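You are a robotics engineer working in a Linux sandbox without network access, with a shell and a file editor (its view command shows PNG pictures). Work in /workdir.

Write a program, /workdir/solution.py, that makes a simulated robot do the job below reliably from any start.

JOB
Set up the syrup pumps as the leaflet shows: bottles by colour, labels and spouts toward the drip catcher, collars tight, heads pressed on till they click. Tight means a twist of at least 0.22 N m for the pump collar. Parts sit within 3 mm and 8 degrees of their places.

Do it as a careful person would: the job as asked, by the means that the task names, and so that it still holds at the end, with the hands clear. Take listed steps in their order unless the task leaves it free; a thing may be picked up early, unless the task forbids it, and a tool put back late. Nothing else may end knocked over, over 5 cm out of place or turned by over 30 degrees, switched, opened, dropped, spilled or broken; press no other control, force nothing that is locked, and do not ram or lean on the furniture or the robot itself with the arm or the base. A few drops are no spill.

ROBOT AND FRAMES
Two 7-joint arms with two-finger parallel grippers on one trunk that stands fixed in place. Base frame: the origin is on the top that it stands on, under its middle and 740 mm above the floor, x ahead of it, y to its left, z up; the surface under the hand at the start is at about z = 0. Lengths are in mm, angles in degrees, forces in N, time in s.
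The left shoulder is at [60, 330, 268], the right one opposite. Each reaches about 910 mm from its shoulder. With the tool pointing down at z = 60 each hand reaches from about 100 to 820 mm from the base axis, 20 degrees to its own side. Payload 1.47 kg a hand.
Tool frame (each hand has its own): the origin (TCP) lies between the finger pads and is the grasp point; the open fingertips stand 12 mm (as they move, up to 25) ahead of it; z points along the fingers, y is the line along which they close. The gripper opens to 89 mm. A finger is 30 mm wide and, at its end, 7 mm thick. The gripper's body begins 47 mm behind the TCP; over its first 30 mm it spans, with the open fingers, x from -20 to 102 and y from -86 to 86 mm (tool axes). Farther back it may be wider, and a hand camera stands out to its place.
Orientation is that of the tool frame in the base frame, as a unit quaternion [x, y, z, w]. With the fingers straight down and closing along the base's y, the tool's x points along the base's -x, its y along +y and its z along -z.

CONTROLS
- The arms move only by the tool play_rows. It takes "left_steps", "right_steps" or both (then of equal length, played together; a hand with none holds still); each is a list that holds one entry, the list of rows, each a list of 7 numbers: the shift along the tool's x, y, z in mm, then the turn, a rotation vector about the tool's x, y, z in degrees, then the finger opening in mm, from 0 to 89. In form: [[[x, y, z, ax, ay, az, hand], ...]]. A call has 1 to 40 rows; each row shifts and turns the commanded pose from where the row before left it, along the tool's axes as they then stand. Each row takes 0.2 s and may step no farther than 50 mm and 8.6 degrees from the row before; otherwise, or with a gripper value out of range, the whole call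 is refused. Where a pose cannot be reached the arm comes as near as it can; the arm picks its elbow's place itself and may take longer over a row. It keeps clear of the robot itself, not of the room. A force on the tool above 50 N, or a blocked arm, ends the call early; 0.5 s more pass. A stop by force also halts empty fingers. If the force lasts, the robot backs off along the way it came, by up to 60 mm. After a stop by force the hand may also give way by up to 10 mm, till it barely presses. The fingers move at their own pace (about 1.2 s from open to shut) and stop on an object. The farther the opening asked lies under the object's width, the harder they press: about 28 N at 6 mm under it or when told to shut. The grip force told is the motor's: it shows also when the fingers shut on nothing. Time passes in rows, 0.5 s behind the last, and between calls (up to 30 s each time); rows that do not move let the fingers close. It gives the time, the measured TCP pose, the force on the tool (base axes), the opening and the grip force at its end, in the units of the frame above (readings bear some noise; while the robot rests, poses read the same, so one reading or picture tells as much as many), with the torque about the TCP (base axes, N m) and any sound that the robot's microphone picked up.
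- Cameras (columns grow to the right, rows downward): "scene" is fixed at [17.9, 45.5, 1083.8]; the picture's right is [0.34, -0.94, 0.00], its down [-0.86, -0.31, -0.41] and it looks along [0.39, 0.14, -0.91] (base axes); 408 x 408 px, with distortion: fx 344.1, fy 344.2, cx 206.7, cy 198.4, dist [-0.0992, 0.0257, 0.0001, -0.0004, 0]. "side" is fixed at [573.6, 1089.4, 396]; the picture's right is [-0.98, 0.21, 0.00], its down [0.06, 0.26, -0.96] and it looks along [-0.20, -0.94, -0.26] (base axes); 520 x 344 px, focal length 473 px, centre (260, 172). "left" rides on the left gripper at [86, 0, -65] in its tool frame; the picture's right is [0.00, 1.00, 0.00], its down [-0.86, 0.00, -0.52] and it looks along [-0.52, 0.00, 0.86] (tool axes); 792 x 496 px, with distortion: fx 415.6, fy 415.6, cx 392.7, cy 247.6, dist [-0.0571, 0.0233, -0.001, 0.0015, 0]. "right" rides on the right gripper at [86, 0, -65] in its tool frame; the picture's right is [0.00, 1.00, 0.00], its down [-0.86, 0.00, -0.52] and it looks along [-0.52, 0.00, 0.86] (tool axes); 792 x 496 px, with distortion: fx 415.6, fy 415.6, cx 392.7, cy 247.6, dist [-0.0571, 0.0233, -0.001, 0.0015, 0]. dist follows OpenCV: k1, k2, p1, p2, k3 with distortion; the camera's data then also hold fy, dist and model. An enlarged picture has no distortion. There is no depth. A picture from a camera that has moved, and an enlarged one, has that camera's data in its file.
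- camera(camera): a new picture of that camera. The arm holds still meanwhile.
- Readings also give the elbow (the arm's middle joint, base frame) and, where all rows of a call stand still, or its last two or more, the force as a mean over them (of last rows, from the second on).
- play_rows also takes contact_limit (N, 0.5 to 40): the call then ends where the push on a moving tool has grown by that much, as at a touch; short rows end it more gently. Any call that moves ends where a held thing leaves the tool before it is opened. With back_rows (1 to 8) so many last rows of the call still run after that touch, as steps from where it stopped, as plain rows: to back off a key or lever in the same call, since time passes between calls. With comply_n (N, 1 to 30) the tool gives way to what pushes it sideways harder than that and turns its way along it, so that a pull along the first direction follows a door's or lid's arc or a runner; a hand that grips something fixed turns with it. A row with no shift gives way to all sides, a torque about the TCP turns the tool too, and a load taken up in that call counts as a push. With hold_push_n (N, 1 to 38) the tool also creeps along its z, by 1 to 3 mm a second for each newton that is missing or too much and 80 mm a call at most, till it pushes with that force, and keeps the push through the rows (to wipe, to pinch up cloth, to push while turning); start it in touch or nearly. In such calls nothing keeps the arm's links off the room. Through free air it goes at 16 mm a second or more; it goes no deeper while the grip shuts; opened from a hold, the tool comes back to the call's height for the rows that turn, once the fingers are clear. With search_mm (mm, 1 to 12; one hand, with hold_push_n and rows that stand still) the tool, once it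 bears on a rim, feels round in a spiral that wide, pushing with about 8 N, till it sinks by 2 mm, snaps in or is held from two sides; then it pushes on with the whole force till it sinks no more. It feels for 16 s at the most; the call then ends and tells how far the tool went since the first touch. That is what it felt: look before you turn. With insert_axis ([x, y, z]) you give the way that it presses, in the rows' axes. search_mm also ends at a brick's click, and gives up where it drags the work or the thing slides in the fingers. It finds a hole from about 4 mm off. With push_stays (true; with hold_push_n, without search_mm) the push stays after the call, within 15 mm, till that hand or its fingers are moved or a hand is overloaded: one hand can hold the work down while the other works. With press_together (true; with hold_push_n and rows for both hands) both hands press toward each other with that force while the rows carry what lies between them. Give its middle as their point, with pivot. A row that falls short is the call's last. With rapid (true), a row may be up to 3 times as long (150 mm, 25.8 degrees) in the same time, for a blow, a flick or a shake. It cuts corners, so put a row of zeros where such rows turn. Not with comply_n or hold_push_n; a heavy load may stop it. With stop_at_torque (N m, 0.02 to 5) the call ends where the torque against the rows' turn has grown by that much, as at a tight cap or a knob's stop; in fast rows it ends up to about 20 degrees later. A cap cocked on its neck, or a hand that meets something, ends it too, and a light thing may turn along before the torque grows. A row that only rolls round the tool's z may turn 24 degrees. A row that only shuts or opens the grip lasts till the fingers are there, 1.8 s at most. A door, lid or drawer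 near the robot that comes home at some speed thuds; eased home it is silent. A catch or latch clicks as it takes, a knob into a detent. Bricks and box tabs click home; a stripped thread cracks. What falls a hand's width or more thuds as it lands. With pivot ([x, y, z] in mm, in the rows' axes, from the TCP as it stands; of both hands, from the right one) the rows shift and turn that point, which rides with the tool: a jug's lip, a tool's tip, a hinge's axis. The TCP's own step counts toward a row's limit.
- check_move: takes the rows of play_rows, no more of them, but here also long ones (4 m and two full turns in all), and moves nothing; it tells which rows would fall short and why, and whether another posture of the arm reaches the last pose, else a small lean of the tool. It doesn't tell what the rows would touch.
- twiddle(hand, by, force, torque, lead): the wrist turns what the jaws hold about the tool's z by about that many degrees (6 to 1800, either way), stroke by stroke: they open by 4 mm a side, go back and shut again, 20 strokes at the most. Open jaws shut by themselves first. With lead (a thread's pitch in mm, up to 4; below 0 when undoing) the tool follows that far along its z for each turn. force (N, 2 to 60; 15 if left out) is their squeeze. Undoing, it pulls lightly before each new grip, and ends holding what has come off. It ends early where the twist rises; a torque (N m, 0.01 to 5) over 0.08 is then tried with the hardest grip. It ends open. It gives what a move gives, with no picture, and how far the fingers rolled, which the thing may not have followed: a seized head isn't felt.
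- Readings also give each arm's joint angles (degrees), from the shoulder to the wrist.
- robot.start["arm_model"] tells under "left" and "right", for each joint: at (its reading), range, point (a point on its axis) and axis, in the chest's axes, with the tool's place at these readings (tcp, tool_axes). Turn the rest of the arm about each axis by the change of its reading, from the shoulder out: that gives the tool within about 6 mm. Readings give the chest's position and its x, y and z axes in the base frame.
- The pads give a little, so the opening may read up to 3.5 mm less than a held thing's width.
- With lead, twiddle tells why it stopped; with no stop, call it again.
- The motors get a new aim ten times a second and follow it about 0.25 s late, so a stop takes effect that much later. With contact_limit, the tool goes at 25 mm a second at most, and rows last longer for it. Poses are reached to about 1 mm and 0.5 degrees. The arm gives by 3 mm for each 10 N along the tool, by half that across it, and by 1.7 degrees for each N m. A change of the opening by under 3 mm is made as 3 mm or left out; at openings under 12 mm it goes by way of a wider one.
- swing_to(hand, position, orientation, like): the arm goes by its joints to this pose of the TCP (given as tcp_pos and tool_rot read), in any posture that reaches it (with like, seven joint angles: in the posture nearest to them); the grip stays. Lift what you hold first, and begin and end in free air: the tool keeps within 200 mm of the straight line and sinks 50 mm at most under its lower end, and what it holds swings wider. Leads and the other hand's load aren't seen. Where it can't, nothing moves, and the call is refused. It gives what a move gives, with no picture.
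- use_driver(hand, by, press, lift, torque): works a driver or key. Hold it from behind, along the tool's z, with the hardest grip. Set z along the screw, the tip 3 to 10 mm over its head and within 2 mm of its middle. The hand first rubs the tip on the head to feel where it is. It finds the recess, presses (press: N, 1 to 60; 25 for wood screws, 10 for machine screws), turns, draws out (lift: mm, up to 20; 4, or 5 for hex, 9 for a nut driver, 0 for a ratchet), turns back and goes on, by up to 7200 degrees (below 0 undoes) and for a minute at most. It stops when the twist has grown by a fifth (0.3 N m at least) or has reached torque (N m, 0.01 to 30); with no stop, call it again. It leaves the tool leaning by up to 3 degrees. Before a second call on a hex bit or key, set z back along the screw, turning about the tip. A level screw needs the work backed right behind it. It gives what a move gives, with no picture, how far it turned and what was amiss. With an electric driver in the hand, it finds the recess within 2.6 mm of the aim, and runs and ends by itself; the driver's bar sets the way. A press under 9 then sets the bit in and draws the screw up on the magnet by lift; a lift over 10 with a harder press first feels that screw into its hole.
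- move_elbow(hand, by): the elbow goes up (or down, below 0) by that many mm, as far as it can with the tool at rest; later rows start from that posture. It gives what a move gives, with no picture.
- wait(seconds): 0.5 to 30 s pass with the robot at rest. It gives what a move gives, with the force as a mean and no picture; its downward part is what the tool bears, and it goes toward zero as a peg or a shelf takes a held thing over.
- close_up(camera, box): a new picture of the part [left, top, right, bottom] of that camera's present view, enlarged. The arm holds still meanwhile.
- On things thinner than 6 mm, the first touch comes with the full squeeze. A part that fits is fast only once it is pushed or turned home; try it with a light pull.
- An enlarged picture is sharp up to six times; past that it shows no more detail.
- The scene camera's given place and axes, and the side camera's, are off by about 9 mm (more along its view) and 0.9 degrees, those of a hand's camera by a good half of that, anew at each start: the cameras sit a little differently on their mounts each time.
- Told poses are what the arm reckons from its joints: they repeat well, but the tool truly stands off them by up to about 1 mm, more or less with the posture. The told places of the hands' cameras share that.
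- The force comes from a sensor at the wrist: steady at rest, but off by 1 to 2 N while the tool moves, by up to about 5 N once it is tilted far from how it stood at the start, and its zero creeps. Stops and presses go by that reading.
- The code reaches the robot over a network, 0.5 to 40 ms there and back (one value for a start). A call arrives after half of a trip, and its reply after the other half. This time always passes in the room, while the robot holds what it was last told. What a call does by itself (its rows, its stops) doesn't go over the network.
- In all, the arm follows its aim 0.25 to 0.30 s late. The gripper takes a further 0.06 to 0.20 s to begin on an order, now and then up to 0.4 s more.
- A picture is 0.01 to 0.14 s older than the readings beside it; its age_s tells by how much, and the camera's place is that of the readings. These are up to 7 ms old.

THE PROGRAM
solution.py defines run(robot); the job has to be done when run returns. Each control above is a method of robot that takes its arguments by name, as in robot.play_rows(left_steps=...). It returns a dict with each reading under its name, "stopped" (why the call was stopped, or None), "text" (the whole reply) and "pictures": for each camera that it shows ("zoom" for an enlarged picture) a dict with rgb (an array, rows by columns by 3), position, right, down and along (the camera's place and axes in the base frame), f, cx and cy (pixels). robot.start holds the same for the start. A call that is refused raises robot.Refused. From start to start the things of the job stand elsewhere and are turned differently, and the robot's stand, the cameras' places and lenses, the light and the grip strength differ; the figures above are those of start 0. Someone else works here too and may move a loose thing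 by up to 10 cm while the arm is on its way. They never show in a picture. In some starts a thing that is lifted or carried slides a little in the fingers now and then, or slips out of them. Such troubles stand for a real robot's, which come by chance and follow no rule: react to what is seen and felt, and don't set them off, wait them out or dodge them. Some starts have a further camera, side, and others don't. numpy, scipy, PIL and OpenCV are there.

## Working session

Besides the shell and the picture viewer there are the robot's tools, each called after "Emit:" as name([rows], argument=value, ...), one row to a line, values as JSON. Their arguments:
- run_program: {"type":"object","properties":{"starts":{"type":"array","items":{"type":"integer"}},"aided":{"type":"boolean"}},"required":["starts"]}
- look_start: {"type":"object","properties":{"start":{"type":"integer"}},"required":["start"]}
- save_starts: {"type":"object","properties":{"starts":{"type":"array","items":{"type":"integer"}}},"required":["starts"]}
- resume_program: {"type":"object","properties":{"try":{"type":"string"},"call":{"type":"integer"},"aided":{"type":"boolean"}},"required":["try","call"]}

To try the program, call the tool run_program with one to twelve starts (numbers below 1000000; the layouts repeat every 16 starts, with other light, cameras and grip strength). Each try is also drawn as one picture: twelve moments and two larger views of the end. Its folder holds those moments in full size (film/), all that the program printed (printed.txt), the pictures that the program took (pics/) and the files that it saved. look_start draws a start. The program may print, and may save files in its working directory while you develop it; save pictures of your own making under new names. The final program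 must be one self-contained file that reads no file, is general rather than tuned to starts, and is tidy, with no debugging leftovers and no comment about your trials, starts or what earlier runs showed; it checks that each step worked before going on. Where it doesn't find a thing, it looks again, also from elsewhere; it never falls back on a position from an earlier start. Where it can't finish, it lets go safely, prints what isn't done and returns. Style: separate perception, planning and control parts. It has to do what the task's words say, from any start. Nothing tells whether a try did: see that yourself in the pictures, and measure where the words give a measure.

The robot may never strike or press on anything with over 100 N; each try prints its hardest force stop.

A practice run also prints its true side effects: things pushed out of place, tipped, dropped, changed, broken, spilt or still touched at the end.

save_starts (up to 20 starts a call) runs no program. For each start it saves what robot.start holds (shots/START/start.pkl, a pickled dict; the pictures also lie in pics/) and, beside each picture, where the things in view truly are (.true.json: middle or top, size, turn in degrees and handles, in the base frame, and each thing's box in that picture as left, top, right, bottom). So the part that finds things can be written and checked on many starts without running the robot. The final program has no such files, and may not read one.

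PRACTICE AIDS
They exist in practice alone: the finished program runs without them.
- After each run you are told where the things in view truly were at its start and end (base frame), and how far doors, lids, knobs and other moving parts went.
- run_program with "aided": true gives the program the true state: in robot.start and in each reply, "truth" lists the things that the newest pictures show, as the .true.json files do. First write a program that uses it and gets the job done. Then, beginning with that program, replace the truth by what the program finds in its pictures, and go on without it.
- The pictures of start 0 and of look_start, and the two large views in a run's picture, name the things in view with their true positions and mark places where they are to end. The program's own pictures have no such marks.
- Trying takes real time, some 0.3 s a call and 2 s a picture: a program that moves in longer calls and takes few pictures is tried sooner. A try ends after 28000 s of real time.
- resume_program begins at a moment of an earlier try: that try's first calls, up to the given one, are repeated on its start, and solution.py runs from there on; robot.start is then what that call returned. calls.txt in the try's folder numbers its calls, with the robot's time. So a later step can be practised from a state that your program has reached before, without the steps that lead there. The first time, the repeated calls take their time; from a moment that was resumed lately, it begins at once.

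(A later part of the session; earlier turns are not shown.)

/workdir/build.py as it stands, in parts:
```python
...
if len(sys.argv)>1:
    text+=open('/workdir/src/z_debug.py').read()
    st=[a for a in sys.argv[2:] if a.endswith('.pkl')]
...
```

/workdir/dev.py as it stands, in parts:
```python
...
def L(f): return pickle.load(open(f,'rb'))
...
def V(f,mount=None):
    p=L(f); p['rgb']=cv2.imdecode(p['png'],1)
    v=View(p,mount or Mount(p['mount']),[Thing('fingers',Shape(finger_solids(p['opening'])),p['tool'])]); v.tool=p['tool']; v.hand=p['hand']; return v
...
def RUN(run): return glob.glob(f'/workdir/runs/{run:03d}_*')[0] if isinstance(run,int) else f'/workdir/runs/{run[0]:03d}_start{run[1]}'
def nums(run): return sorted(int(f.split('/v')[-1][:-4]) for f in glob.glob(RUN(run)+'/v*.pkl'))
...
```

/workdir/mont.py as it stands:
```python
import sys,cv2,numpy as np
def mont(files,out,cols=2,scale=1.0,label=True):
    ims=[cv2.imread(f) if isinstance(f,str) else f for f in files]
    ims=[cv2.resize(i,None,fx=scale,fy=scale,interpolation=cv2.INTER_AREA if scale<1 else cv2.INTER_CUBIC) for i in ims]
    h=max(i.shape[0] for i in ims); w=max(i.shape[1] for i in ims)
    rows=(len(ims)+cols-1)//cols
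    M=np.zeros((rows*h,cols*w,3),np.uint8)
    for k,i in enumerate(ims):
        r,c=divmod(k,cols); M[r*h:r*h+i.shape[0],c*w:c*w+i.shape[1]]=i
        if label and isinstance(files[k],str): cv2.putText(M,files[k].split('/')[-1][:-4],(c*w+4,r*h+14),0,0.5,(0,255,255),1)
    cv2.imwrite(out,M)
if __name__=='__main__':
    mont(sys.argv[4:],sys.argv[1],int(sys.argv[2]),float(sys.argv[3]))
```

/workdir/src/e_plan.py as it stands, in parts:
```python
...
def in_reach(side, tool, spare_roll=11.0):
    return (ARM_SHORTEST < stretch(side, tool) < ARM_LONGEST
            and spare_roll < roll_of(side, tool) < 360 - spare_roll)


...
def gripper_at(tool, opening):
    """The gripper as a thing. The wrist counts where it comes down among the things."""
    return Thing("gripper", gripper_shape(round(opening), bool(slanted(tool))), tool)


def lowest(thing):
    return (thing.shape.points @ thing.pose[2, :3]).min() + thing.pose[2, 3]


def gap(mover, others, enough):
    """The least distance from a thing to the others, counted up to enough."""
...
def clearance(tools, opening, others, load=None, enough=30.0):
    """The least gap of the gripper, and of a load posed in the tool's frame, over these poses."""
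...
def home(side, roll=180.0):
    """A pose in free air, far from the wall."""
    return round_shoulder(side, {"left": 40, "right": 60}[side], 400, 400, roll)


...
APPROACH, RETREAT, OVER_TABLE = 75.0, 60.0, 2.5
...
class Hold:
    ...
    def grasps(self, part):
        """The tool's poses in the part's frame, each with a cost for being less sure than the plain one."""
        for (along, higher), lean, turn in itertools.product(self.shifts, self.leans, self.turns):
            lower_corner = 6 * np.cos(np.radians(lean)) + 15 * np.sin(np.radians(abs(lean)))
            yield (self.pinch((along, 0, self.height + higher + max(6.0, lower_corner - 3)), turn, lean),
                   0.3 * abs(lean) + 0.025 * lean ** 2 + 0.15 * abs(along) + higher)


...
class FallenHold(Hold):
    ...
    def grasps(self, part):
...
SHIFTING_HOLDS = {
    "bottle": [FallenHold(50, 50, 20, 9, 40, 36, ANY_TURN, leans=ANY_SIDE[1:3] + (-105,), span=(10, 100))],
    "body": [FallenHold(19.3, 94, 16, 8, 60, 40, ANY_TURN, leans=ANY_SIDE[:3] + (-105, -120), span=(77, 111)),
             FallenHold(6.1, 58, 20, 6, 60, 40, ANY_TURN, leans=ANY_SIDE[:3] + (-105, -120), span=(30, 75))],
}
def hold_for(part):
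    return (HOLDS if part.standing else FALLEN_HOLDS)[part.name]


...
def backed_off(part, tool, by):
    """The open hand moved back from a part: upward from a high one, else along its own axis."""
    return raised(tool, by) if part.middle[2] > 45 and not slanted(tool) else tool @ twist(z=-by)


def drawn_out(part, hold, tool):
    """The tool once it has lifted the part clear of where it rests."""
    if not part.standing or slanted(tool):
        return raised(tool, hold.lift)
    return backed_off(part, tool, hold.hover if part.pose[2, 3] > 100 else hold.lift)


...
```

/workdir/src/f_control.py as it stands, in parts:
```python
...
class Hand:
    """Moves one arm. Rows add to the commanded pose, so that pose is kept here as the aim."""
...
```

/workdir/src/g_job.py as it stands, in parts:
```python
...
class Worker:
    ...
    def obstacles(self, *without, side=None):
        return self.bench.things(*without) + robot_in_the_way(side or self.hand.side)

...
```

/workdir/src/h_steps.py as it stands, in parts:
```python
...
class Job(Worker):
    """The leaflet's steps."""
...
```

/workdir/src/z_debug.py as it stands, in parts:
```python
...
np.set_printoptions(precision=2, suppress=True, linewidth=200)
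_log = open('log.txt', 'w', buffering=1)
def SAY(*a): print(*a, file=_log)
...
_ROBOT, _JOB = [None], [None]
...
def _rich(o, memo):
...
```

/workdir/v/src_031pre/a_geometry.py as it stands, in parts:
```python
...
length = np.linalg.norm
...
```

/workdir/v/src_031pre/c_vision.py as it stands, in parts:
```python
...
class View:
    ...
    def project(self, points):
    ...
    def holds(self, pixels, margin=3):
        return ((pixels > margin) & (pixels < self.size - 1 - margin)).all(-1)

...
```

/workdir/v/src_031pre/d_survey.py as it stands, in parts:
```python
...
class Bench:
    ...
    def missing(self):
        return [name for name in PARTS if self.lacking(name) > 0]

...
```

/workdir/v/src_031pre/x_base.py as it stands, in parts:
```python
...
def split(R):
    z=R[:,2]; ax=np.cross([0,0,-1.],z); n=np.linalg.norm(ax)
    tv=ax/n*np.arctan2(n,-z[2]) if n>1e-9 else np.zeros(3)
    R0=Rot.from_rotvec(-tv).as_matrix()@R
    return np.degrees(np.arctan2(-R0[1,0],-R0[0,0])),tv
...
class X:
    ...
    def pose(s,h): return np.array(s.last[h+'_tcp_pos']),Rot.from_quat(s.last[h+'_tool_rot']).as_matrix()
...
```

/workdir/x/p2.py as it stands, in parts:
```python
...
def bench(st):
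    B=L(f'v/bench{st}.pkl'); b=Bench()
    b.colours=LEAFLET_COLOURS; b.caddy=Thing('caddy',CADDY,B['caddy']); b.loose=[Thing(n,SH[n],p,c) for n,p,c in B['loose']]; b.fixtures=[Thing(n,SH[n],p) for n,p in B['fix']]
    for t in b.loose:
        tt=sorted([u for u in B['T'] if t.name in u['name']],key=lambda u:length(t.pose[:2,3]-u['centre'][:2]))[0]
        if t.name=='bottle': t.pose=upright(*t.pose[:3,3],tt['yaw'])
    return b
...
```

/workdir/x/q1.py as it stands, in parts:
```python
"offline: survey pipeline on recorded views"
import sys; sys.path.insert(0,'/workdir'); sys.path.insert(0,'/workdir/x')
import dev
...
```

```bash
cd /workdir; sed -n '/v349 examined/,/v361 SETBACK/p' runs/031_start40/log.txt | cut -c1-250; sed -n '/v336 examined/,/v348 SETBACK/p' runs/031_start43/log.txt | cut -c1-250;  python3 - <<'EOF'
from dev import *
a=[n for n in nums((31,40)) if 350<n<=361]; b=[n for n in nums((31,43)) if 337<n<=348]
ims=[V(f'{RUN((31,40))}/v{n:03d}.pkl').rgb[...,::-1] for n in a]+[V(f'{RUN((31,43))}/v{n:03d}.pkl').rgb[...,::-1] for n in b]
print(a,b); mont([i.copy() for i in ims],'v/m.png',3,0.6)
EOF
```

```text
  v349 examined [555.62 371.25   0.  ] True 3 ((body [[639.16 351.21   3.04] yaw 163.93 tilt 84.6 share 0.85 n 683]))
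  v349 stock (<head [ 173. -119.    0.] 9> <head [217.  -6.   0.] -109> <head [435. 108.   0.] 117> <collar [255. 232.   0.] 0> <collar [162. 258.   0.] 0> <collar [ 80. 142.  -0.] 0> <spring [476.  58.   0.] -0> <spring [304.  14.   0.] -0> <spring 
  == checkpoint 349
  v349 step ((put in (body 2)))
  v350 plan <body [639. 351.   3.] 164 tilt 85 ax 164> left t-180 l90 [-18.  -0. 147.] pick s5 r337 rel s90 r302 [432. 287.  27.] 2 14.28
 #352 623s l 12r  at [507.1 390.2 109.3] F[ 0.7 -0.6 -0.3] T[0.08 0.11 0.01] op 31.9/0.0 J[22, 11, -30, 126, 4, 50, 154] 
  v353 sight body [[639.67 350.97   3.04] yaw 163.89 tilt 84.6 share 0.81 n 226] [-0.05  0.09 -0.56  0.04 -0.   -0.  ]
 #354 624s l 2r  at [506.1 389.8  89.7] F[ 0.5 -0.8 -0.5] T[0.1  0.09 0.02] op 31.9/0.2 J[22, 13, -29, 127, 6, 47, 153] 
 #355 628s l 14r {'contact_limit': 6} at [501.2 390.8  35.1] F[ 0.2 -0.3 -0.4] T[0.03 0.05 0.02] op 31.9/0.1 J[22, 20, -29, 129, 12, 39, 148] 
 #356 629s l 1r  at [501.2 390.8  35. ] F[ 0.2 -0.3 -0.7] T[0.04 0.05 0.02] op 9.6/28.3 J[22, 20, -29, 129, 12, 39, 148] 
 #357 631s l 4r  at [501.3 391.5  75. ] F[ 0.5 -0.1 -1.1] T[0.01 0.1  0.01] op 9.6/27.6 J[24, 14, -32, 128, 8, 44, 151] 
  v358 in hand body [[639.78 351.21  42.68] yaw 163.22 tilt 84.4 share 0.69 n 32] [-0.22  0.08  0.06 -0.    0.3   0.01] (((562.00 374.00 51.00) -105.00 85 (29.00 73.00)))
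  v358 slid body [[640.62 350.88  39.27] yaw 163.28 tilt 83.7 share 0.87 n 30] [-1.45  0.02  1.72 -0.    0.95  0.02]
 #360 636s l 21r  at [429.  266.7 300.2] F[ 0.4 -0.6 -0.4] T[ 0.09 -0.02  0.14] op 9.6/27.6 J[49, 10, -2, 124, -62, 114, 140] 
  v361 in hand body [[431.7  285.36 150.84] yaw 78.96 tilt 0.2 share 0.93 n 30] [-0.02  0.03 -0.01 -0.    0.02 -0.01] (((432.00 284.00 235.00) 176.00 1 (153.00 317.00)))
  v361 sight station [[432.32 286.78  10.  ] yaw -55.87 tilt 0.0 share 0.00 n 0] [-0.  0.  0.  0.  0. -0.]
  v361 SETBACK the caddy is not where it was
  v336 examined [284.51  97.07   0.  ] True 3 ((body [[270.34  65.35   3.19] yaw 77.88 tilt 71.8 share 0.78 n 678]))
  v336 stock (<head [  25. -133.    0.] 69> <head [ 238. -108.    0.] 140> <head [320.  -8.   0.] -142> <collar [168. 148.  -0.] 0> <collar [207.  29.   0.] 0> <collar [101.  63.  -0.] 0> <spring [445.  53.   0.] -0> <spring [407.   3.   0.] -0> <spr
  == checkpoint 336
  v336 step ((put in (body 1)))
  v337 plan <body [270.  65.   3.] 78 tilt 72 ax 75> left t179 l90 [-22.   0. 144.] pick s18 r299 rel s90 r316 [352. 283.  27.] 1 20.81
 #339 588s l 8r  at [297.  167.5 140.5] F[-0.5 -0.4  0.2] T[ 0.03 -0.08 -0.03] op 32.5/0.1 J[14, -25, 31, 154, -4, 57, 119] 
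  v340 sight body [[269.81  65.11   3.19] yaw 77.88 tilt 71.8 share 0.78 n 229] [-0.11  0.45 -0.34  0.   -0.   -0.  ]
 #341 590s l 2r  at [298.7 173.6 121.1] F[-0.5 -0.4  0. ] T[ 0.04 -0.07 -0.02] op 31.9/0.1 J[13, -23, 32, 156, -5, 53, 120] 
 #342 593s l 14r {'contact_limit': 6} at [302.8 189.5  69. ] F[-0.2 -0.3  0. ] T[ 0.03 -0.04 -0.02] op 31.9/0.0 J[8, -15, 34, 160, -12, 41, 125] 
 #343 594s l 1r  at [302.8 189.6  69. ] F[-0.3 -0.3  0.3] T[ 0.03 -0.05 -0.02] op 9.9/28.1 J[8, -15, 34, 160, -12, 41, 124] 
 #344 596s l 4r  at [303.3 190.2 109.7] F[-0.4  0.  -0.2] T[-0.01 -0.06 -0.03] op 9.9/28.2 J[11, -23, 31, 158, -6, 50, 118] 
  v345 in hand body [[269.26  66.35  43.66] yaw 77.35 tilt 71.7 share 0.46 n 37] [ 0.35 -0.02  0.03  0.    0.05 -0.03] (((289.00 139.00 69.00) -35.00 72 (26.00 112.00)))
  v345 slid body [[268.92  63.77  39.36] yaw 77.16 tilt 70.9 share 0.91 n 35] [-3.53  0.24  1.34 -0.03  0.85 -0.07]
 #347 600s l 15r  at [351.7 259.7 299.4] F[-0.9  0.1  0. ] T[-0.04 -0.01 -0.15] op 9.9/28.2 J[4, 14, 51, 123, -52, 131, 153] 
  v348 in hand body [[352.03 282.52 152.03] yaw 89.52 tilt 0.3 share 0.86 n 35] [-0.02 -0.01 -0.   -0.   -0.04 -0.03] (((352.00 281.00 236.00) -51.00 1 (154.00 317.00)))
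  v348 no slide body [[352.43 283.95 151.06] yaw 89.51 tilt 0.3 share 0.80 n 46] [-0.97  0.1   1.19 -0.01  0.07 -0.13]
  v348 sight station [[352.32 282.98  10.  ] yaw 14.21 tilt 0.0 share 0.00 n 0] [ 0. -0.  0.  0.  0. -0.]
  v348 SETBACK the caddy is not where it was
[353, 358, 361] [340, 345, 348]
```

View /workdir/v/m.png

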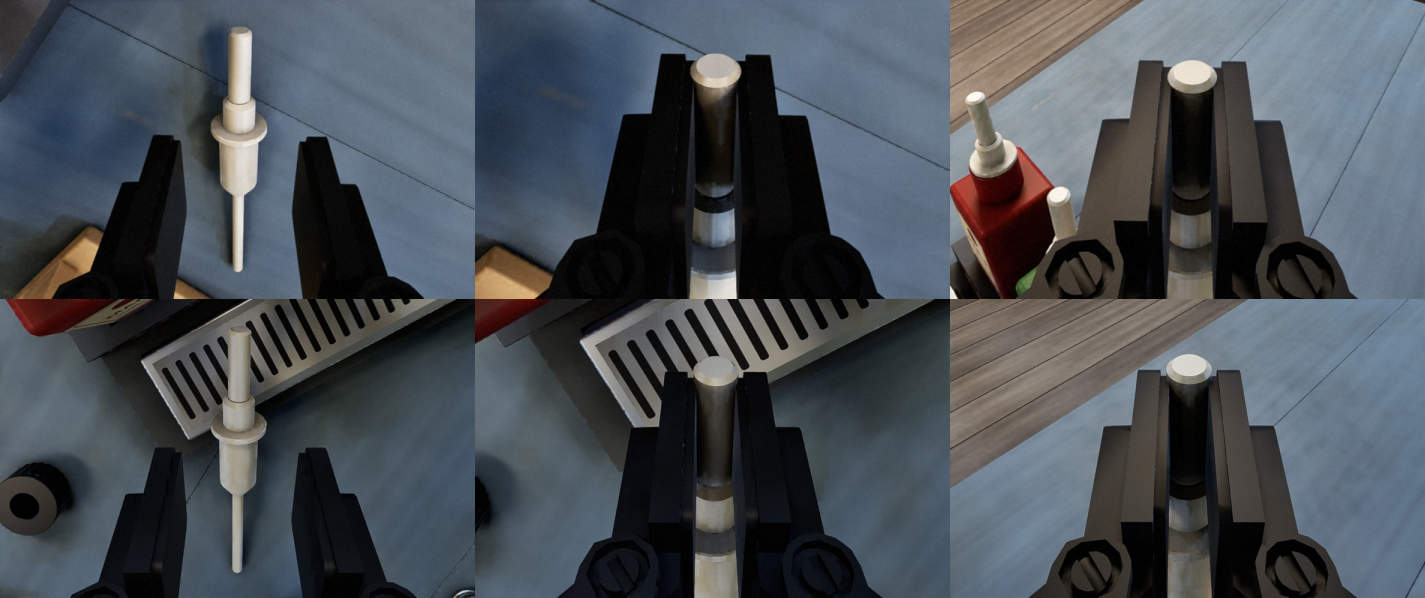

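```bash
cd /workdir; cat > x/cp.py <<'EOF'
"offline job from a checkpoint: job=cp(run,start,n)"
import sys; sys.path.insert(0,'/workdir'); sys.path.insert(0,'/workdir/x')
import dev
from dev import *
src=open('/workdir/src/z_debug.py').read().replace("open('log.txt', 'w', buffering=1)","sys.stdout")
exec(src,dev.__dict__)
class R: n=0; last={}
dev._ROBOT[0]=R()
def cp(run,start,n):
    fs=sorted(glob.glob(RUN((run,start))+'/state*.pkl'),key=lambda f:abs(int(f.split('state')[-1][:-4])-n))
    j=dev._rich(L(fs[0]),{})['job']; j.__dict__.pop('travel',None)
    for h in (j.hand,j.idle): h.lens['rgb']=np.zeros((496,792,3),np.uint8)
    return j
Hand.can_follow=lambda s,*a:True
def use(j,side):
    if side!=j.hand.side: j.hand,j.idle=j.idle,j.hand; j.hand.aim=home(side)
Job.use=use
txt=dev._txt
def views_of(run,start,lo,hi,mount=None):
    out=[]
    for n in nums((run,start)):
        if lo<n<=hi: v=V(f'{RUN((run,start))}/v{n:03d}.pkl',mount); v.n=n; out.append(v)
    return out
def blockers(j,part,side='left'):
    O=[o for o in j.obstacles(side=side) if o is not part]; C=collections.Counter()
    for hold in (hold_for(part),*(() if part.standing else SHIFTING_HOLDS.get(part.name,()))):
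        for held,_ in hold.grasps(part):
            tool=part.pose@held; way=[*(backed_off(part,tool,by) for by in (0,25,50,APPROACH)),drawn_out(part,hold,tool)]
            if not all(in_reach(side,p) for p in (way[0],*way[-2:])): C[hold.height,'reach']+=1; continue
            cl=gripper_at(tool,hold.width+3)
            if lowest(cl)<.5: C[hold.height,'low']+=1; continue
            if gap(cl,[part],5.)<0: C[hold.height,'self']+=1; continue
            b=tuple(o.name for o in O if clearance(way,hold.width+hold.spare,[o],enough=5.)<1)
            C[hold.height,b or 'OK']+=1
    return dict(C)
EOF
cat > x/q2.py <<'EOF'
from cp import *
for run,st,n,name in ((31,16,280,'body'),(31,22,514,'body'),(31,3,1200,'head'),(31,42,900,'spring'),(31,21,690,'collar')):
    j=cp(run,st,n)
    for p in j.bench.loose:
        if p.name==name:
            print(st,txt(p)); 
            for side in ('left','right'): print('   ',side,blockers(j,p,side))
    print(st,'missing',j.bench.missing())
EOF
cd x; OMP_NUM_THREADS=1 python3 q2.py | cut -c1-400; cd ..; grep -cE "not possible" runs/031_start{16,22,3,42,21}/log.txt
```

```text
16 <body [417. -94.   3.] 52 tilt 85 ax 52>
    left {(147, 'self'): 8, (147, ('leaflet',)): 49, (94, ('leaflet',)): 43, (94, 'self'): 28, (58, ('leaflet',)): 41, (58, 'self'): 23}
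    right {(147, 'self'): 8, (147, 'reach'): 27, (147, ('leaflet',)): 22, (94, ('leaflet',)): 43, (94, 'self'): 28, (58, ('leaflet',)): 41, (58, 'self'): 23}
16 missing []
22 <body [604. 284.   3.] 63 tilt 85 ax 63>
    left {(147, 'self'): 7, (147, ('rack',)): 24, (147, 'reach'): 24, (94, ('rack',)): 43, (94, 'self'): 27, (58, ('rack',)): 42, (58, 'self'): 22}
    right {(147, 'reach'): 55, (94, 'reach'): 70, (58, 'reach'): 64}
22 missing []
3 <head [425. -20.  25.] -129 tilt 180 ax -120>
    left {(1, 'low'): 165, (1, 'reach'): 211, (1, ('bottle', 'bottle', 'body', 'collar', 'spring', 'head', 'rack')): 1, (1, ('bottle', 'bottle', 'body', 'collar', 'spring', 'head', 'head', 'rack')): 4, (1, ('bottle', 'bottle', 'body', 'collar', 'spring', 'head', 'head', 'leaflet', 'rack')): 3, (1, ('bottle', 'bottle', 'body', 'collar', 'spring', 'head', 'leaflet', 'rack')): 1, (1, 'self'): 62, (1,
    right {(1, 'low'): 170, (1, 'reach'): 201, (1, ('leaflet', 'wall')): 64, (1, 'self'): 66, (1, ('leaflet',)): 127, (1, 'OK'): 173, (1, ('post',)): 18, (1, ('bottle', 'body')): 8, (1, ('caddy', 'bottle', 'body', 'collar', 'spring')): 19, (1, ('caddy', 'bottle', 'bottle', 'body', 'collar', 'spring', 'head')): 9, (1, ('caddy', 'bottle', 'bottle', 'body', 'body', 'collar', 'collar', 'spring', 'spri
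3 missing []
42 <spring [475.  99.  35.] 152>
    left {(5, ('bottle', 'body', 'collar')): 99, (5, ('bottle', 'bottle', 'body', 'collar')): 14, (5, ('bottle', 'bottle', 'body', 'body', 'collar', 'collar', 'spring')): 20, (5, 'reach'): 8, (5, ('bottle', 'body', 'collar', 'collar')): 1, (5, ('bottle', 'body', 'collar', 'rack')): 8, (5, ('bottle', 'bottle', 'body', 'collar', 'collar')): 8, (5, ('bottle', 'collar')): 8, (5, ('bottle', 'bottle', '
    right {(5, ('bottle', 'body', 'collar')): 87, (5, ('bottle', 'bottle', 'body', 'collar')): 12, (5, ('bottle', 'bottle', 'body', 'body', 'collar', 'collar', 'spring')): 24, (5, 'reach'): 25, (5, ('bottle', 'body', 'collar', 'collar')): 1, (5, ('bottle', 'bottle', 'body', 'collar', 'collar')): 7, (5, ('bottle', 'body', 'collar', 'rack')): 2, (5, ('bottle', 'collar')): 8, (5, ('bottle', 'bottle',
42 missing []
21 <collar [ 300. -178.   20.] 141 tilt 180 ax -156>
    left {(11.5, 'low'): 130, (11.5, 'reach'): 385, (11.5, ('arm',)): 180, (11.5, ('mast', 'arm')): 10, (11.5, ('post', 'mast')): 20, (11.5, ('head', 'post')): 10, (11.5, ('head',)): 25, (11.5, ('bottle', 'body')): 10, (11.5, ('bottle', 'bottle', 'body', 'body', 'collar')): 20, (11.5, ('leaflet',)): 20, (11.5, ('leaflet', 'wall')): 10, (11.5, 'OK'): 340, (11.5, ('wall',)): 40}
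    right {(11.5, 'low'): 180, (11.5, 'reach'): 360, (11.5, ('wall',)): 210, (11.5, ('post', 'mast')): 20, (11.5, ('head', 'post')): 10, (11.5, ('head',)): 40, (11.5, ('bottle', 'body')): 10, (11.5, ('bottle', 'bottle', 'body', 'body', 'collar')): 20, (11.5, ('leaflet', 'wall')): 30, (11.5, 'OK'): 320}
21 missing []
runs/031_start16/log.txt:0
runs/031_start22/log.txt:0
runs/031_start3/log.txt:0
runs/031_start42/log.txt:0
runs/031_start21/log.txt:0
```

```bash
cd /workdir; grep -E "DROPPED|SETBACK|examined| plan |lowered|placed|cannot|no route" runs/031_start21/log.txt | sed -n '/DROPPED/,$p' | cut -c1-220 | head -24; echo;  grep -E "DROPPED|SETBACK|examined| plan |gone" runs/031_start42/log.txt | sed -n '/DROPPED spring/,$p' | cut -c1-220 | head -24; echo; grep -E "DROPPED|SETBACK|examined| plan |lowered|placed|cannot|no route" runs/031_start3/log.txt | sed -n '/DROPPED head/,$p' | cut -c1-220 | head -12
```

```text
  v265 DROPPED collar 7 [ 87.18  64.99 158.05]
  v265 SETBACK injected drop
  v300 no route [ 141.61 -132.86  350.  ]
  v324 examined [69.57 69.07  0.  ] True 3 ((collar [[55.49 62.51 -0.  ] yaw -12.83 tilt 0.0 share 0.66 n 432]))
  v328 plan <collar [155. 250.   0.] 0> left t120 l24 [ 4. -6. 28.] 0 23.33
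  v341 lowered [-0.84  0.16  5.69  0.12  0.2  -0.17] [-1.1  1.7 -0.3]
  v344 placed collar (((479.00 239.00 144.00) 172.00 0 (134.00 154.00)))
  v353 plan <collar [55. 63. -0.] -13> left t-135 l24 [ 5.  5. 28.] None 23.69
  v369 plan <collar [ 300. -175.    0.] 0> left t135 l0 [ 0. -0. 27.] 2 1.76
  v382 lowered [ 0.33  0.17 19.72 -0.06 -0.04  0.03] [-0.9  1.   0.3]
  v386 lowered [-0.44  0.27 18.99  0.1   0.19 -0.11] [-1.   1.  -0.1]
  v390 lowered [-0.33 -0.09 20.26 -0.15 -0.19  0.09] [-0.8  1.3  1.4]
  v391 SETBACK the collar does not go in
  v431 no route [ 141.61 -132.86  350.  ]
  v456 examined [ 295.07 -165.57    0.  ] True 3 ((collar [[ 300.  -177.5   19.6] yaw 113.07 tilt 180.0 share 0.91 n 458]))
  v456 SETBACK no collar is to be seen within reach
  v490 no route [ 141.61 -132.86  350.  ]
  v508 SETBACK the left arm was stopped (out of reach)
  v546 no route [ 141.61 -132.86  350.  ]
  v549 no route [ 141.61 -132.86  350.  ]
  v575 examined [ 295.24 -165.48    0.  ] True 3 ((collar [[ 299.89 -177.42   19.6 ] yaw 153.18 tilt 180.0 share 0.91 n 458]))
  v575 SETBACK no collar is to be seen within reach
  v609 no route [ 141.61 -132.86  350.  ]
  v634 examined [ 295.26 -165.59    0.  ] True 3 ((collar [[ 300.34 -177.37   19.6 ] yaw 46.47 tilt 180.0 share 0.91 n 458]))

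  v509 DROPPED spring 1 [245.36  36.91  82.32]
  v509 SETBACK injected drop
  v567 examined [250.58  32.38   0.  ] True 3 ((spring [[233.37  19.61   0.  ] yaw -37.84 tilt 0.0 share 0.86 n 207]) (head [[273.24  26.37   0.  ] yaw -142.22 tilt 0.0 share 0.84 n 436]))
  v567 examined [321.75 206.06 158.6 ] False 3 ((spring [[314.49 190.27 154.41] yaw -96.48 tilt 90.0 share 0.46 n 158]))
  v567 examined [463.96 112.92 158.6 ] False 3 ((spring [[453.71 128.53 154.05] yaw -61.67 tilt 90.0 share 0.53 n 166]))
  v576 examined [303.94 178.87  29.3 ] False 3 ((spring [[295.92 130.04  37.81] yaw -32.84 tilt 90.0 share 0.52 n 207]))
  v585 examined [375.04 132.3   29.3 ] False 3 ((spring [[356.94 127.41  32.56] yaw -124.33 tilt 90.0 share 0.52 n 126]))
  v594 examined [446.15  85.73  29.3 ] False 3 ((spring [[471.09  90.93  34.93] yaw 151.58 tilt 0.0 share 0.85 n 62]))
  v595 plan <spring [ 81. 100.   0.] -0> left t120 l0 [ 0. -0. 29.] 0 2.82
  v619 SETBACK no spring is to be seen within reach
  v668 SETBACK no spring is to be seen within reach
  v717 SETBACK no spring is to be seen within reach
  v766 SETBACK no spring is to be seen within reach
  v815 SETBACK no spring is to be seen within reach
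  v864 SETBACK no spring is to be seen within reach
  v913 SETBACK no spring is to be seen within reach

  v745 DROPPED head 8 [379.13  56.56 225.56]
  v745 SETBACK injected drop
  v779 no route [ 141.61 -132.86  350.  ]
  v782 no route [ 141.61 -132.86  350.  ]
  v807 examined [435.92 -14.35   0.  ] True 3 ((head [[425.36 -19.91  27.5 ] yaw -129.28 tilt 180.0 share 0.44 n 378]))
  v808 plan <head [ 169. -174.   -0.] 20> left t120 l0 [ 0. -0. 29.] 0 11.00
  v821 lowered [-0.38  0.37 14.65 -0.    0.16 -0.14] [0.2 0.1 0.9]
  v825 placed head (((449.00 169.00 184.00) -154.00 0 (170.00 198.00)))
  v847 SETBACK no head is to be seen within reach
  v881 no route [ 141.61 -132.86  350.  ]
  v905 examined [436.15 -14.67   0.  ] True 3 ((head [[425.  -20.   27.5] yaw -129.28 tilt 180.0 share 0.39 n 380]))
  v905 SETBACK no head is to be seen within reach
```

```bash
cd /workdir; for s in 39 25 3; do echo "== $s"; grep -E "DROPPED|SETBACK|examined| plan .*tilt|gone" runs/031_start$s/log.txt | cut -c1-200 | head -24; done; grep -c "" runs/031_start*/log.txt | head -1
```

```text
== 39
  v99 DROPPED catcher 3 [379.68 -12.08  92.97]
  v99 SETBACK injected drop
  v161 examined [376.02 -20.13   0.  ] True 3 ((catcher [[379.75 -11.98   0.  ] yaw -126.22 tilt 0.0 share 0.91 n 660]) (head [[324.3 -14.5   0. ] yaw 55.04 tilt 0.0 share 0.60 n 449]))
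  v170 examined [308.36   2.89   0.  ] True 3 ((head [[324.38 -14.51   0.  ] yaw -140.35 tilt 0.0 share 0.78 n 437]))
  v298 DROPPED body 14 [569.38 174.67 220.32]
  v298 SETBACK injected drop
  v356 examined [585.34 106.38   0.  ] True 3 ((body [[602.44 181.12   3.04] yaw -100.55 tilt 84.6 share 0.86 n 690]) (spring [[583.96  83.16  10.3 ] yaw -103.85 tilt 90.0 share 0.48 n 207]))
  v365 examined [596.85 211.05   0.  ] True 3 ((spring [[595.74 210.56   0.  ] yaw -56.59 tilt 0.0 share 0.90 n 173]))
  v369 plan <body [602. 181.   3.] -101 tilt 85 ax -101> left t-180 l90 [-19.  -0.  58.] pick s5 r98 rel s5 r271 [  19. -100.    3.] None 18.68
  v385 plan <body [  19. -100.    3.] 0 tilt 85 ax 0> left t180 l60 [-16.   0. 156.] pick s25 r243 rel s60 r283 [367. 108.  27.] 2 6.61
  v438 DROPPED collar 1 [ 213.19 -148.8    68.24]
  v438 SETBACK injected drop
  v497 examined [ 239.02 -186.02    0.  ] True 3 ((collar [[ 243.39 -193.89   19.6 ] yaw 87.27 tilt 180.0 share 0.73 n 430]))
  v498 plan <collar [ 243. -194.   20.] 87 tilt 180 ax -119> left t165 l120 [11. -3. -8.] pick s60 r168 rel s30 r93 [ 165. -100.   18.] None 29.44
  v527 plan <collar [ 165. -100.   18.] -90 tilt 90 ax 0> left t-15 l60 [11. -3. 27.] pick s30 r239 rel s60 r151 [ 175. -100.    0.] None 16.16
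  v607 DROPPED spring 2 [544.89 288.91 132.64]
  v607 SETBACK injected drop
  v665 examined [533.48 311.19   0.  ] True 3 ((spring [[537.86 301.6   10.3 ] yaw -64.86 tilt 90.0 share 0.89 n 207]))
  v669 plan <spring [538. 302.  10.] -65 tilt 90 ax 115> left t-0 l30 [-17.   0.  33.] pick s60 r88 rel s30 r83 [ 250. -100.    0.] None 15.07
  v760 SETBACK the spring does not go in
  v825 examined [ 308.2  -129.81    0.  ] True 3 ((spring [[ 301.45 -126.96   -0.  ] yaw -56.17 tilt 0.0 share 0.86 n 207]))
== 25
  v228 SETBACK the fingers did not close on the collar
  v286 examined [220.81 -39.03   0.  ] True 3 ((collar [[217.94 -35.93   0.  ] yaw 133.28 tilt 0.0 share 0.92 n 444]))
  v373 DROPPED spring 1 [434.53 198.93 120.24]
  v373 SETBACK injected drop
  v431 examined [425.41 197.96   0.  ] True 3 ((spring [[422.65 194.89  -0.  ] yaw 0.57 tilt 0.0 share 0.92 n 207]))
  v480 SETBACK the left arm was stopped (stopped in row 33 (left hand): the held thing left the tool)
  v538 examined [499.41 135.84   0.  ] True 3 ((spring [[500.05 138.15   0.  ] yaw -170.45 tilt 0.0 share 0.92 n 207]))
  v564 SETBACK the spring does not go in
  v628 examined [498.9  137.61   0.  ] True 3 ((spring [[499.42 139.91  -0.  ] yaw 57.00 tilt 0.0 share 0.91 n 207]))
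  v694 DROPPED head 10 [377.6  103.46 249.25]
  v694 SETBACK injected drop
  v752 examined [292.82 -25.     0.  ] True 3 ((head [[267.8  -67.01   0.  ] yaw 143.75 tilt 0.0 share 0.57 n 434]))
  v761 examined [65.87 42.45  0.  ] True 3 ((head [[31.31 75.41 11.87] yaw 34.68 tilt 78.7 share 0.12 n 390]))
  v770 examined [361.37 118.02 184.  ] False 3 ((head [[355.97  93.19 183.67] yaw 172.74 tilt 78.7 share 0.27 n 488]))
  v779 examined [266.65 259.19 184.  ] False 3 ((head [[287.28 259.19 209.43] yaw -101.28 tilt 78.7 share 0.20 n 491]))
  v788 examined [334.38  99.91  29.3 ] False 3 ((head [[353.95 101.6   33.67] yaw -95.17 tilt 78.7 share 0.41 n 366]))
  v797 examined [287.02 170.49  29.3 ] False 3 ((head [[277.22 215.    34.49] yaw -27.71 tilt 80.5 share 0.44 n 421]))
  v806 examined [239.67 241.08  29.3 ] False 3 ((head [[248.53 258.59  34.91] yaw -16.31 tilt 78.7 share 0.43 n 373]))
  v815 examined [ 348.78 -260.67    0.  ] False 3 ((head [[ 386.65 -267.56   11.87] yaw -94.02 tilt 78.7 share 0.12 n 485]))
  v825 examined [469.31 579.18   0.  ] False 3 ((head [[484.85 550.41  11.87] yaw -178.43 tilt 78.7 share 0.10 n 490]))
  v834 examined [518.44 390.3    0.  ] False 3 ((head [[0. 0. 0.] yaw 0.00 tilt 0.0 share 0.00 n 0]))
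  v883 examined [292.17 -24.65   0.  ] True 3 ((head [[267.92 -66.92   0.  ] yaw 142.73 tilt 0.0 share 0.56 n 433]))
== 3
  v114 DROPPED bottle 3 [701.94 512.26 140.42]
  v114 SETBACK injected drop
  v172 examined [757.87 523.49   0.  ] True 3 ((bottle [[712.68 527.09   0.  ] yaw -69.11 tilt 0.0 share 0.79 n 547]))
  v186 SETBACK the left arm was stopped (stopped in row 9 (left hand): the held thing left the tool)
  v244 examined [634.28 525.74   0.  ] True 3 ((bottle [[686.44 491.9   24.6 ] yaw 115.24 tilt 90.0 share 0.78 n 421]))
  v248 plan <bottlegreen [686. 492.  25.] 115 tilt 90 ax 133> left t-180 l60 [-13.  -0.  88.] pick s30 r280 rel s60 r306 [350. 350.   0.] None 15.42
  v472 DROPPED spring 3 [342.36 229.62 156.77]
  v472 SETBACK injected drop
  v530 examined [310.48 274.44   0.  ] True 3 ((spring [[306.87 290.06  10.3 ] yaw 105.62 tilt 90.0 share 0.82 n 207]))
  v531 plan <spring [307. 290.  10.] 106 tilt 90 ax -74> left t180 l75 [-19.   0.  15.] pick s15 r129 rel s15 r181 [288. 325.  10.] None 25.78
  v547 plan <spring [288. 325.  10.] 0 tilt 90 ax 0> left t180 l60 [-20.   0.  26.] pick s30 r181 rel s60 r46 [300. 325.   0.] None 15.45
  v608 SETBACK the left arm was stopped (stopped in row 11 (left hand): the held thing left the tool)
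  v666 examined [61.32 76.61  0.  ] True 3 ((spring [[52.16 74.31 -0.  ] yaw 113.71 tilt 0.0 share 0.86 n 207]))
  v745 DROPPED head 8 [379.13  56.56 225.56]
  v745 SETBACK injected drop
  v807 examined [435.92 -14.35   0.  ] True 3 ((head [[425.36 -19.91  27.5 ] yaw -129.28 tilt 180.0 share 0.44 n 378]))
  v847 SETBACK no head is to be seen within reach
  v896 gone <head [425. -20.  28.] -129 tilt 180 ax 166> [[425.54 -20.26  27.5 ] yaw -128.38 tilt 180.0 share 0.48 n 448]
  v905 examined [436.15 -14.67   0.  ] True 3 ((head [[425.  -20.   27.5] yaw -129.28 tilt 180.0 share 0.39 n 380]))
  v905 SETBACK no head is to be seen within reach
  v966 examined [435.84 -14.42   0.  ] True 3 ((head [[424.97 -19.62  27.5 ] yaw -129.25 tilt 180.0 share 0.42 n 380]))
  v966 SETBACK no head is to be seen within reach
  v1024 examined [435.91 -14.37   0.  ] True 3 ((head [[425.25 -19.71  27.5 ] yaw -129.19 tilt 180.0 share 0.41 n 381]))
  v1024 SETBACK no head is to be seen within reach
runs/031_start1/log.txt:236
```

```bash
cd /workdir; for s in 30 45; do sed -n '/DROPPED body/,$p' runs/031_start$s/log.txt | grep -v "^ #" | cut -c1-200 | head -8; done; cd x; python3 - <<'EOF'
from cp import *
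ims=[]
def crop(v,p,r=130):
    c=v.project(np.array(p,float)); im=(255*(v.rgb[...,::-1]/255)**.75).astype(np.uint8)
    M=np.array([[2,0,260-2*c[0]],[0,2,200-2*c[1]]]); return cv2.warpAffine(im,M,(520,400))
for st,lo,hi,p in ((30,240,290,(444,163,44)),(45,302,352,(598,135,42))):
    vs=views_of(31,st,lo,hi); vs=sorted([v for v in vs if v.holds(v.project(np.array(p,float)),60)],key=lambda v:length(v.eye-p))
    print(st,[v.n for v in vs]); ims+=[crop(v,p) for v in vs[:3]]
ims+=[cv2.resize(v.rgb[...,::-1],(520,400)) for v in views_of(31,25,743,752)]
mont(ims,'/workdir/v/m.png',3,0.9)
EOF
```

```text
  v240 DROPPED body 11 [449.73 170.13 305.02]
  v240 SETBACK injected drop
  v274 no route [ 141.61 -132.86  350.  ]
  v289 station [[415.5  183.21   0.  ] yaw 149.29 tilt 0.0 share 0.70 n 3299]
  v289 rack 4 ([[639.71 313.65  -0.  ] yaw 52.05 tilt 0.0 share 0.89 n 319] [[617.65 285.37  -0.  ] yaw 52.06 tilt 0.0 share 0.76 n 319] [[601.72 264.94  -0.  ] yaw 52.07 tilt 0.0 share 0.70 n 322])
  v289 bodies (0.15 0.74 0.75)
Traceback (most recent call last):
  File "solution.py", line 2595, in run
  v302 DROPPED body 5 [551.31 198.62 308.1 ]
Traceback (most recent call last):
  File "solution.py", line 2595, in run
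30 [268, 283, 265, 244, 262, 280]
45 [330, 327, 306, 324, 345, 309]
```

View /workdir/v/m.png

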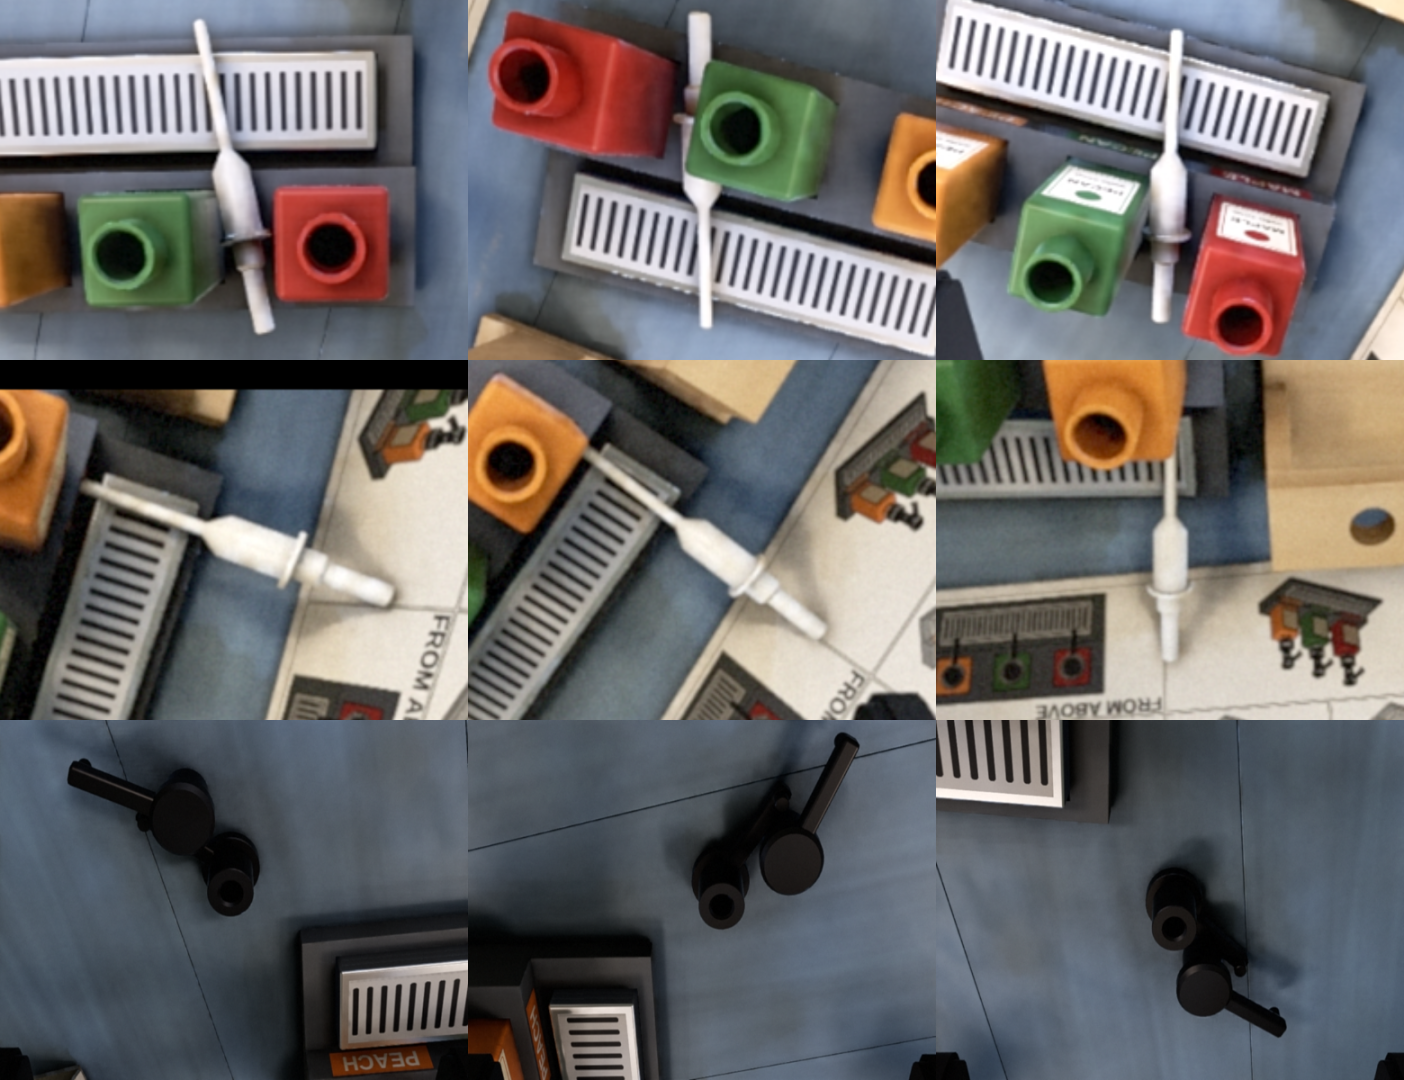

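```bash
cd /workdir; sed -n '/v538 examined/,/v564 SETBACK/p' runs/031_start25/log.txt | grep -v "^ #" | cut -c1-250 | tail -22; echo; sed -n '/v353 plan/,/v382 lowered/p' runs/031_start21/log.txt | grep -E "sight collar|in hand|slid" | cut -c1-200; echo; grep -B14 "v760 SETBACK" runs/031_start39/log.txt | grep -E "lowered|in hand|slid|sight" | cut -c1-220
```

```text
  v538 examined [499.41 135.84   0.  ] True 3 ((spring [[500.05 138.15   0.  ] yaw -170.45 tilt 0.0 share 0.92 n 207]))
  v538 stock (<head [ 194. -145.    0.] -147> <head [409. -29.   0.] -164> <head [268. -67.   0.] 9> <spring [500. 138.   0.] -170>) (<leaflet [601.  86.   0.] -136> <wall [601.  86.   0.] -136> <jar [1023.  321.    0.] 0> <rack [643. 321.  -0.] 17>)
  == checkpoint 538
  v538 step ((put in (spring 2)))
  v542 plan <spring [500. 138.   0.] -170> left t-30 l0 [-0.  0. 29.] 2 1.65
  v545 sight spring [[499.75 138.2    0.  ] yaw -170.45 tilt 0.0 share 0.99 n 69] [ 0.29 -0.1  -0.    0.    0.    0.  ]
  v550 in hand spring [[500.06 139.03  40.25] yaw -170.49 tilt 0.1 share 0.97 n 69] [ 1.06  0.05  0.04 -0.04 -0.04 -0.  ] (((501.00 138.00 52.00) -25.00 0 (40.00 64.00)))
  v553 in hand spring [[360.17 120.47 196.97] yaw -176.04 tilt 0.2 share 0.90 n 69] [ 0.04 -0.05  0.09 -0.01 -0.08 -0.  ] (((361.00 119.00 209.00) -30.00 0 (197.00 221.00)))
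  v553 no slide spring [[359.18 120.9  196.49] yaw -176.00 tilt 3.4 share 0.93 n 69] [-0.36 -0.    0.53 -0.06 -3.48 -0.  ]
  v553 sight station [[360.71 118.81  10.  ] yaw -56.06 tilt 0.0 share 0.61 n 239] [-0.89 -0.17 -0.   -0.   -0.   -0.06]
  v553 sight body [[360.86 118.28  27.  ] yaw -27.75 tilt 0.0 share 0.55 n 60] [ 0.39 -0.39 -0.    0.    0.    0.  ]
  v555 lowered [-0.78 -0.36  9.37 -0.1   0.01  0.03] [-0.4  0.   0.7]
  v557 in hand spring [[359.1  120.79 196.75] yaw -176.03 tilt 0.3 share 0.94 n 69] [-0.05 -0.01  0.06 -0.   -0.07  0.  ] (((360.00 119.00 209.00) -30.00 0 (197.00 221.00)))
  v557 sight station [[360.53 119.12  10.  ] yaw -56.21 tilt 0.0 share 0.61 n 238] [-1.25 -0.14 -0.   -0.    0.   -0.21]
  v557 sight body [[360.56 118.5   27.  ] yaw -27.90 tilt 0.0 share 0.61 n 61] [ 0.31 -0.53 -0.    0.    0.    0.  ]
  v559 lowered [-0.47  0.86  8.71  0.37  0.04 -0.29] [-0.4  0.3  0.1]
  v561 in hand spring [[359.41 121.39 196.53] yaw -176.09 tilt 0.3 share 0.94 n 69] [-0.06 -0.01  0.03 -0.01 -0.05 -0.  ] (((360.00 120.00 209.00) -30.00 1 (197.00 221.00)))
  v561 sight station [[360.68 118.68  10.  ] yaw -56.40 tilt 0.0 share 0.62 n 240] [-0.8  -0.25 -0.    0.   -0.   -0.4 ]
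  v561 sight body [[360.82 118.1   27.  ] yaw -28.09 tilt 0.0 share 0.58 n 62] [ 0.4  -0.45 -0.    0.    0.    0.  ]
  v563 lowered [-0.25 -0.43  8.97 -0.23  0.05  0.26] [-0.2  0.1  0.7]
  v564 SETBACK the spring does not go in

  v356 sight collar [[56.32 62.28 -0.  ] yaw -12.83 tilt 0.0 share 0.63 n 147] [ 0.86 -0.03 -0.   -0.   -0.    0.  ]
  v361 in hand collar [[70.34 70.2  37.28] yaw -12.79 tilt 0.2 share 0.57 n 148] [-0.55  0.08 -0.08  0.03  0.22 -0.01] (((70.00 71.00 47.00) -39.00 180 (37.00 57.00)))
  v361 no slide collar [[70.5  70.2  37.07] yaw -12.79 tilt 1.2 share 0.57 n 147] [-0.53  0.13  0.15 -0.1   1.18  0.05]
  v361 no slide collar [[68.08 68.86 22.94] yaw -12.94 tilt 5.8 share 0.20 n 141] [ 4.19 -0.   13.62  0.02 -5.82 -0.01]
  v361 no slide collar [[71.18 70.77 17.97] yaw -12.79 tilt 0.1 share 0.20 n 128] [ 8.3   0.03 17.12  0.03  0.09 -0.01]
  v364 in hand collar [[ 301.22 -175.39   72.33] yaw -0.15 tilt 0.5 share 0.60 n 147] [ 0.06 -0.01  0.06  0.02  0.5  -0.01] (((301.00 -174.00 82.00) -27.00 180 (72.00 92.00)))
  v364 no slide collar [[ 301.06 -175.58   72.09] yaw -0.15 tilt 0.9 share 0.61 n 147] [-0.16  0.02  0.42  0.05  0.96 -0.02]
  v364 no slide collar [[ 302.   -174.62   54.  ] yaw -0.16 tilt 1.6 share 0.23 n 127] [ 9.05 -0.01 16.15 -0.01 -1.59  0.01]
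  v364 no slide collar [[ 301.82 -174.78   53.64] yaw -0.15 tilt 1.2 share 0.20 n 127] [ 8.89 -0.02 16.6   0.01 -1.16 -0.  ]
  v372 sight collar [[ 299.89 -176.44   -0.  ] yaw 0.00 tilt 0.0 share 0.73 n 148] [-0.11 -1.44 -0.   -0.    0.    0.  ]
  v377 in hand collar [[ 298.48 -176.62   40.27] yaw 0.00 tilt 0.4 share 0.65 n 147] [-1.88  0.09  0.04  0.03  0.36 -0.  ] (((299.00 -176.00 51.00) -27.00 180 (41.00 61.00)))
  v377 no slide collar [[ 298.51 -176.64   40.27] yaw 0.00 tilt 0.5 share 0.65 n 147] [-1.9   0.09  0.04  0.06  0.67 -0.  ]
  v377 no slide collar [[ 298.85 -177.07   23.14] yaw 0.03 tilt 2.8 share 0.20 n 147] [-0.69  0.06 17.18  0.02 -2.53  0.  ]
  v377 no slide collar [[ 299.53 -177.79   20.13] yaw 0.05 tilt 3.0 share 0.22 n 147] [-0.73  0.08 20.19  0.02  3.22  0.  ]
  v380 in hand collar [[350.78 124.33 196.65] yaw 26.58 tilt 0.2 share 0.60 n 147] [-0.11 -0.02  0.06  0.03  0.13  0.  ] (((352.00 126.00 207.00) 0.00 179 (197.00 217.00)))
  v380 no slide collar [[349.6  124.74 194.3 ] yaw 26.60 tilt 1.9 share 0.52 n 149] [-1.68 -0.05  2.36  0.02  1.95  0.  ]
  v380 no slide collar [[345.58 126.06 191.04] yaw 26.79 tilt 7.0 share 0.38 n 149] [-4.27 -0.04  5.99  0.01 -6.88  0.  ]
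  v380 no slide collar [[351.64 124.01 175.73] yaw 26.62 tilt 2.7 share 0.27 n 147] [ 0.48 -0.03 20.9   0.02  2.8  -0.  ]

  v753 in hand spring [[367.49 107.8  196.88] yaw -73.37 tilt 0.0 share 0.93 n 69] [-0.1  -0.04  0.13 -0.   -0.06  0.  ] (((367.00 109.00 209.00) -116.00 0 (197.00 221.00)))
  v753 sight station [[367.34 108.3   10.  ] yaw -118.63 tilt 0.0 share 0.64 n 240] [ 0.08  0.04 -0.    0.    0.    0.6 ]
  v753 sight body [[367.52 108.55  27.  ] yaw 32.43 tilt 0.0 share 0.53 n 53] [ 0.29  0.12 -0.   -0.   -0.    0.  ]
  v755 lowered [-0.27  0.22  8.66 -0.15  0.11  0.14] [0.4 0.2 0.5]
  v757 in hand spring [[367.62 106.91 195.85] yaw -73.41 tilt 0.1 share 0.93 n 69] [-0.14  0.02  0.09 -0.01 -0.07 -0.  ] (((367.00 108.00 209.00) -116.00 0 (197.00 221.00)))
  v757 sight station [[367.77 108.18  10.  ] yaw -118.52 tilt 0.0 share 0.65 n 235] [-0.03  0.47 -0.    0.    0.    0.71]
  v757 sight body [[368.36 108.33  27.  ] yaw 32.54 tilt 0.0 share 0.43 n 51] [ 0.58 -0.19 -0.    0.    0.    0.  ]
  v759 lowered [ 0.2   0.54  8.46 -0.01  0.04  0.03] [0.6 0.3 0.1]
```

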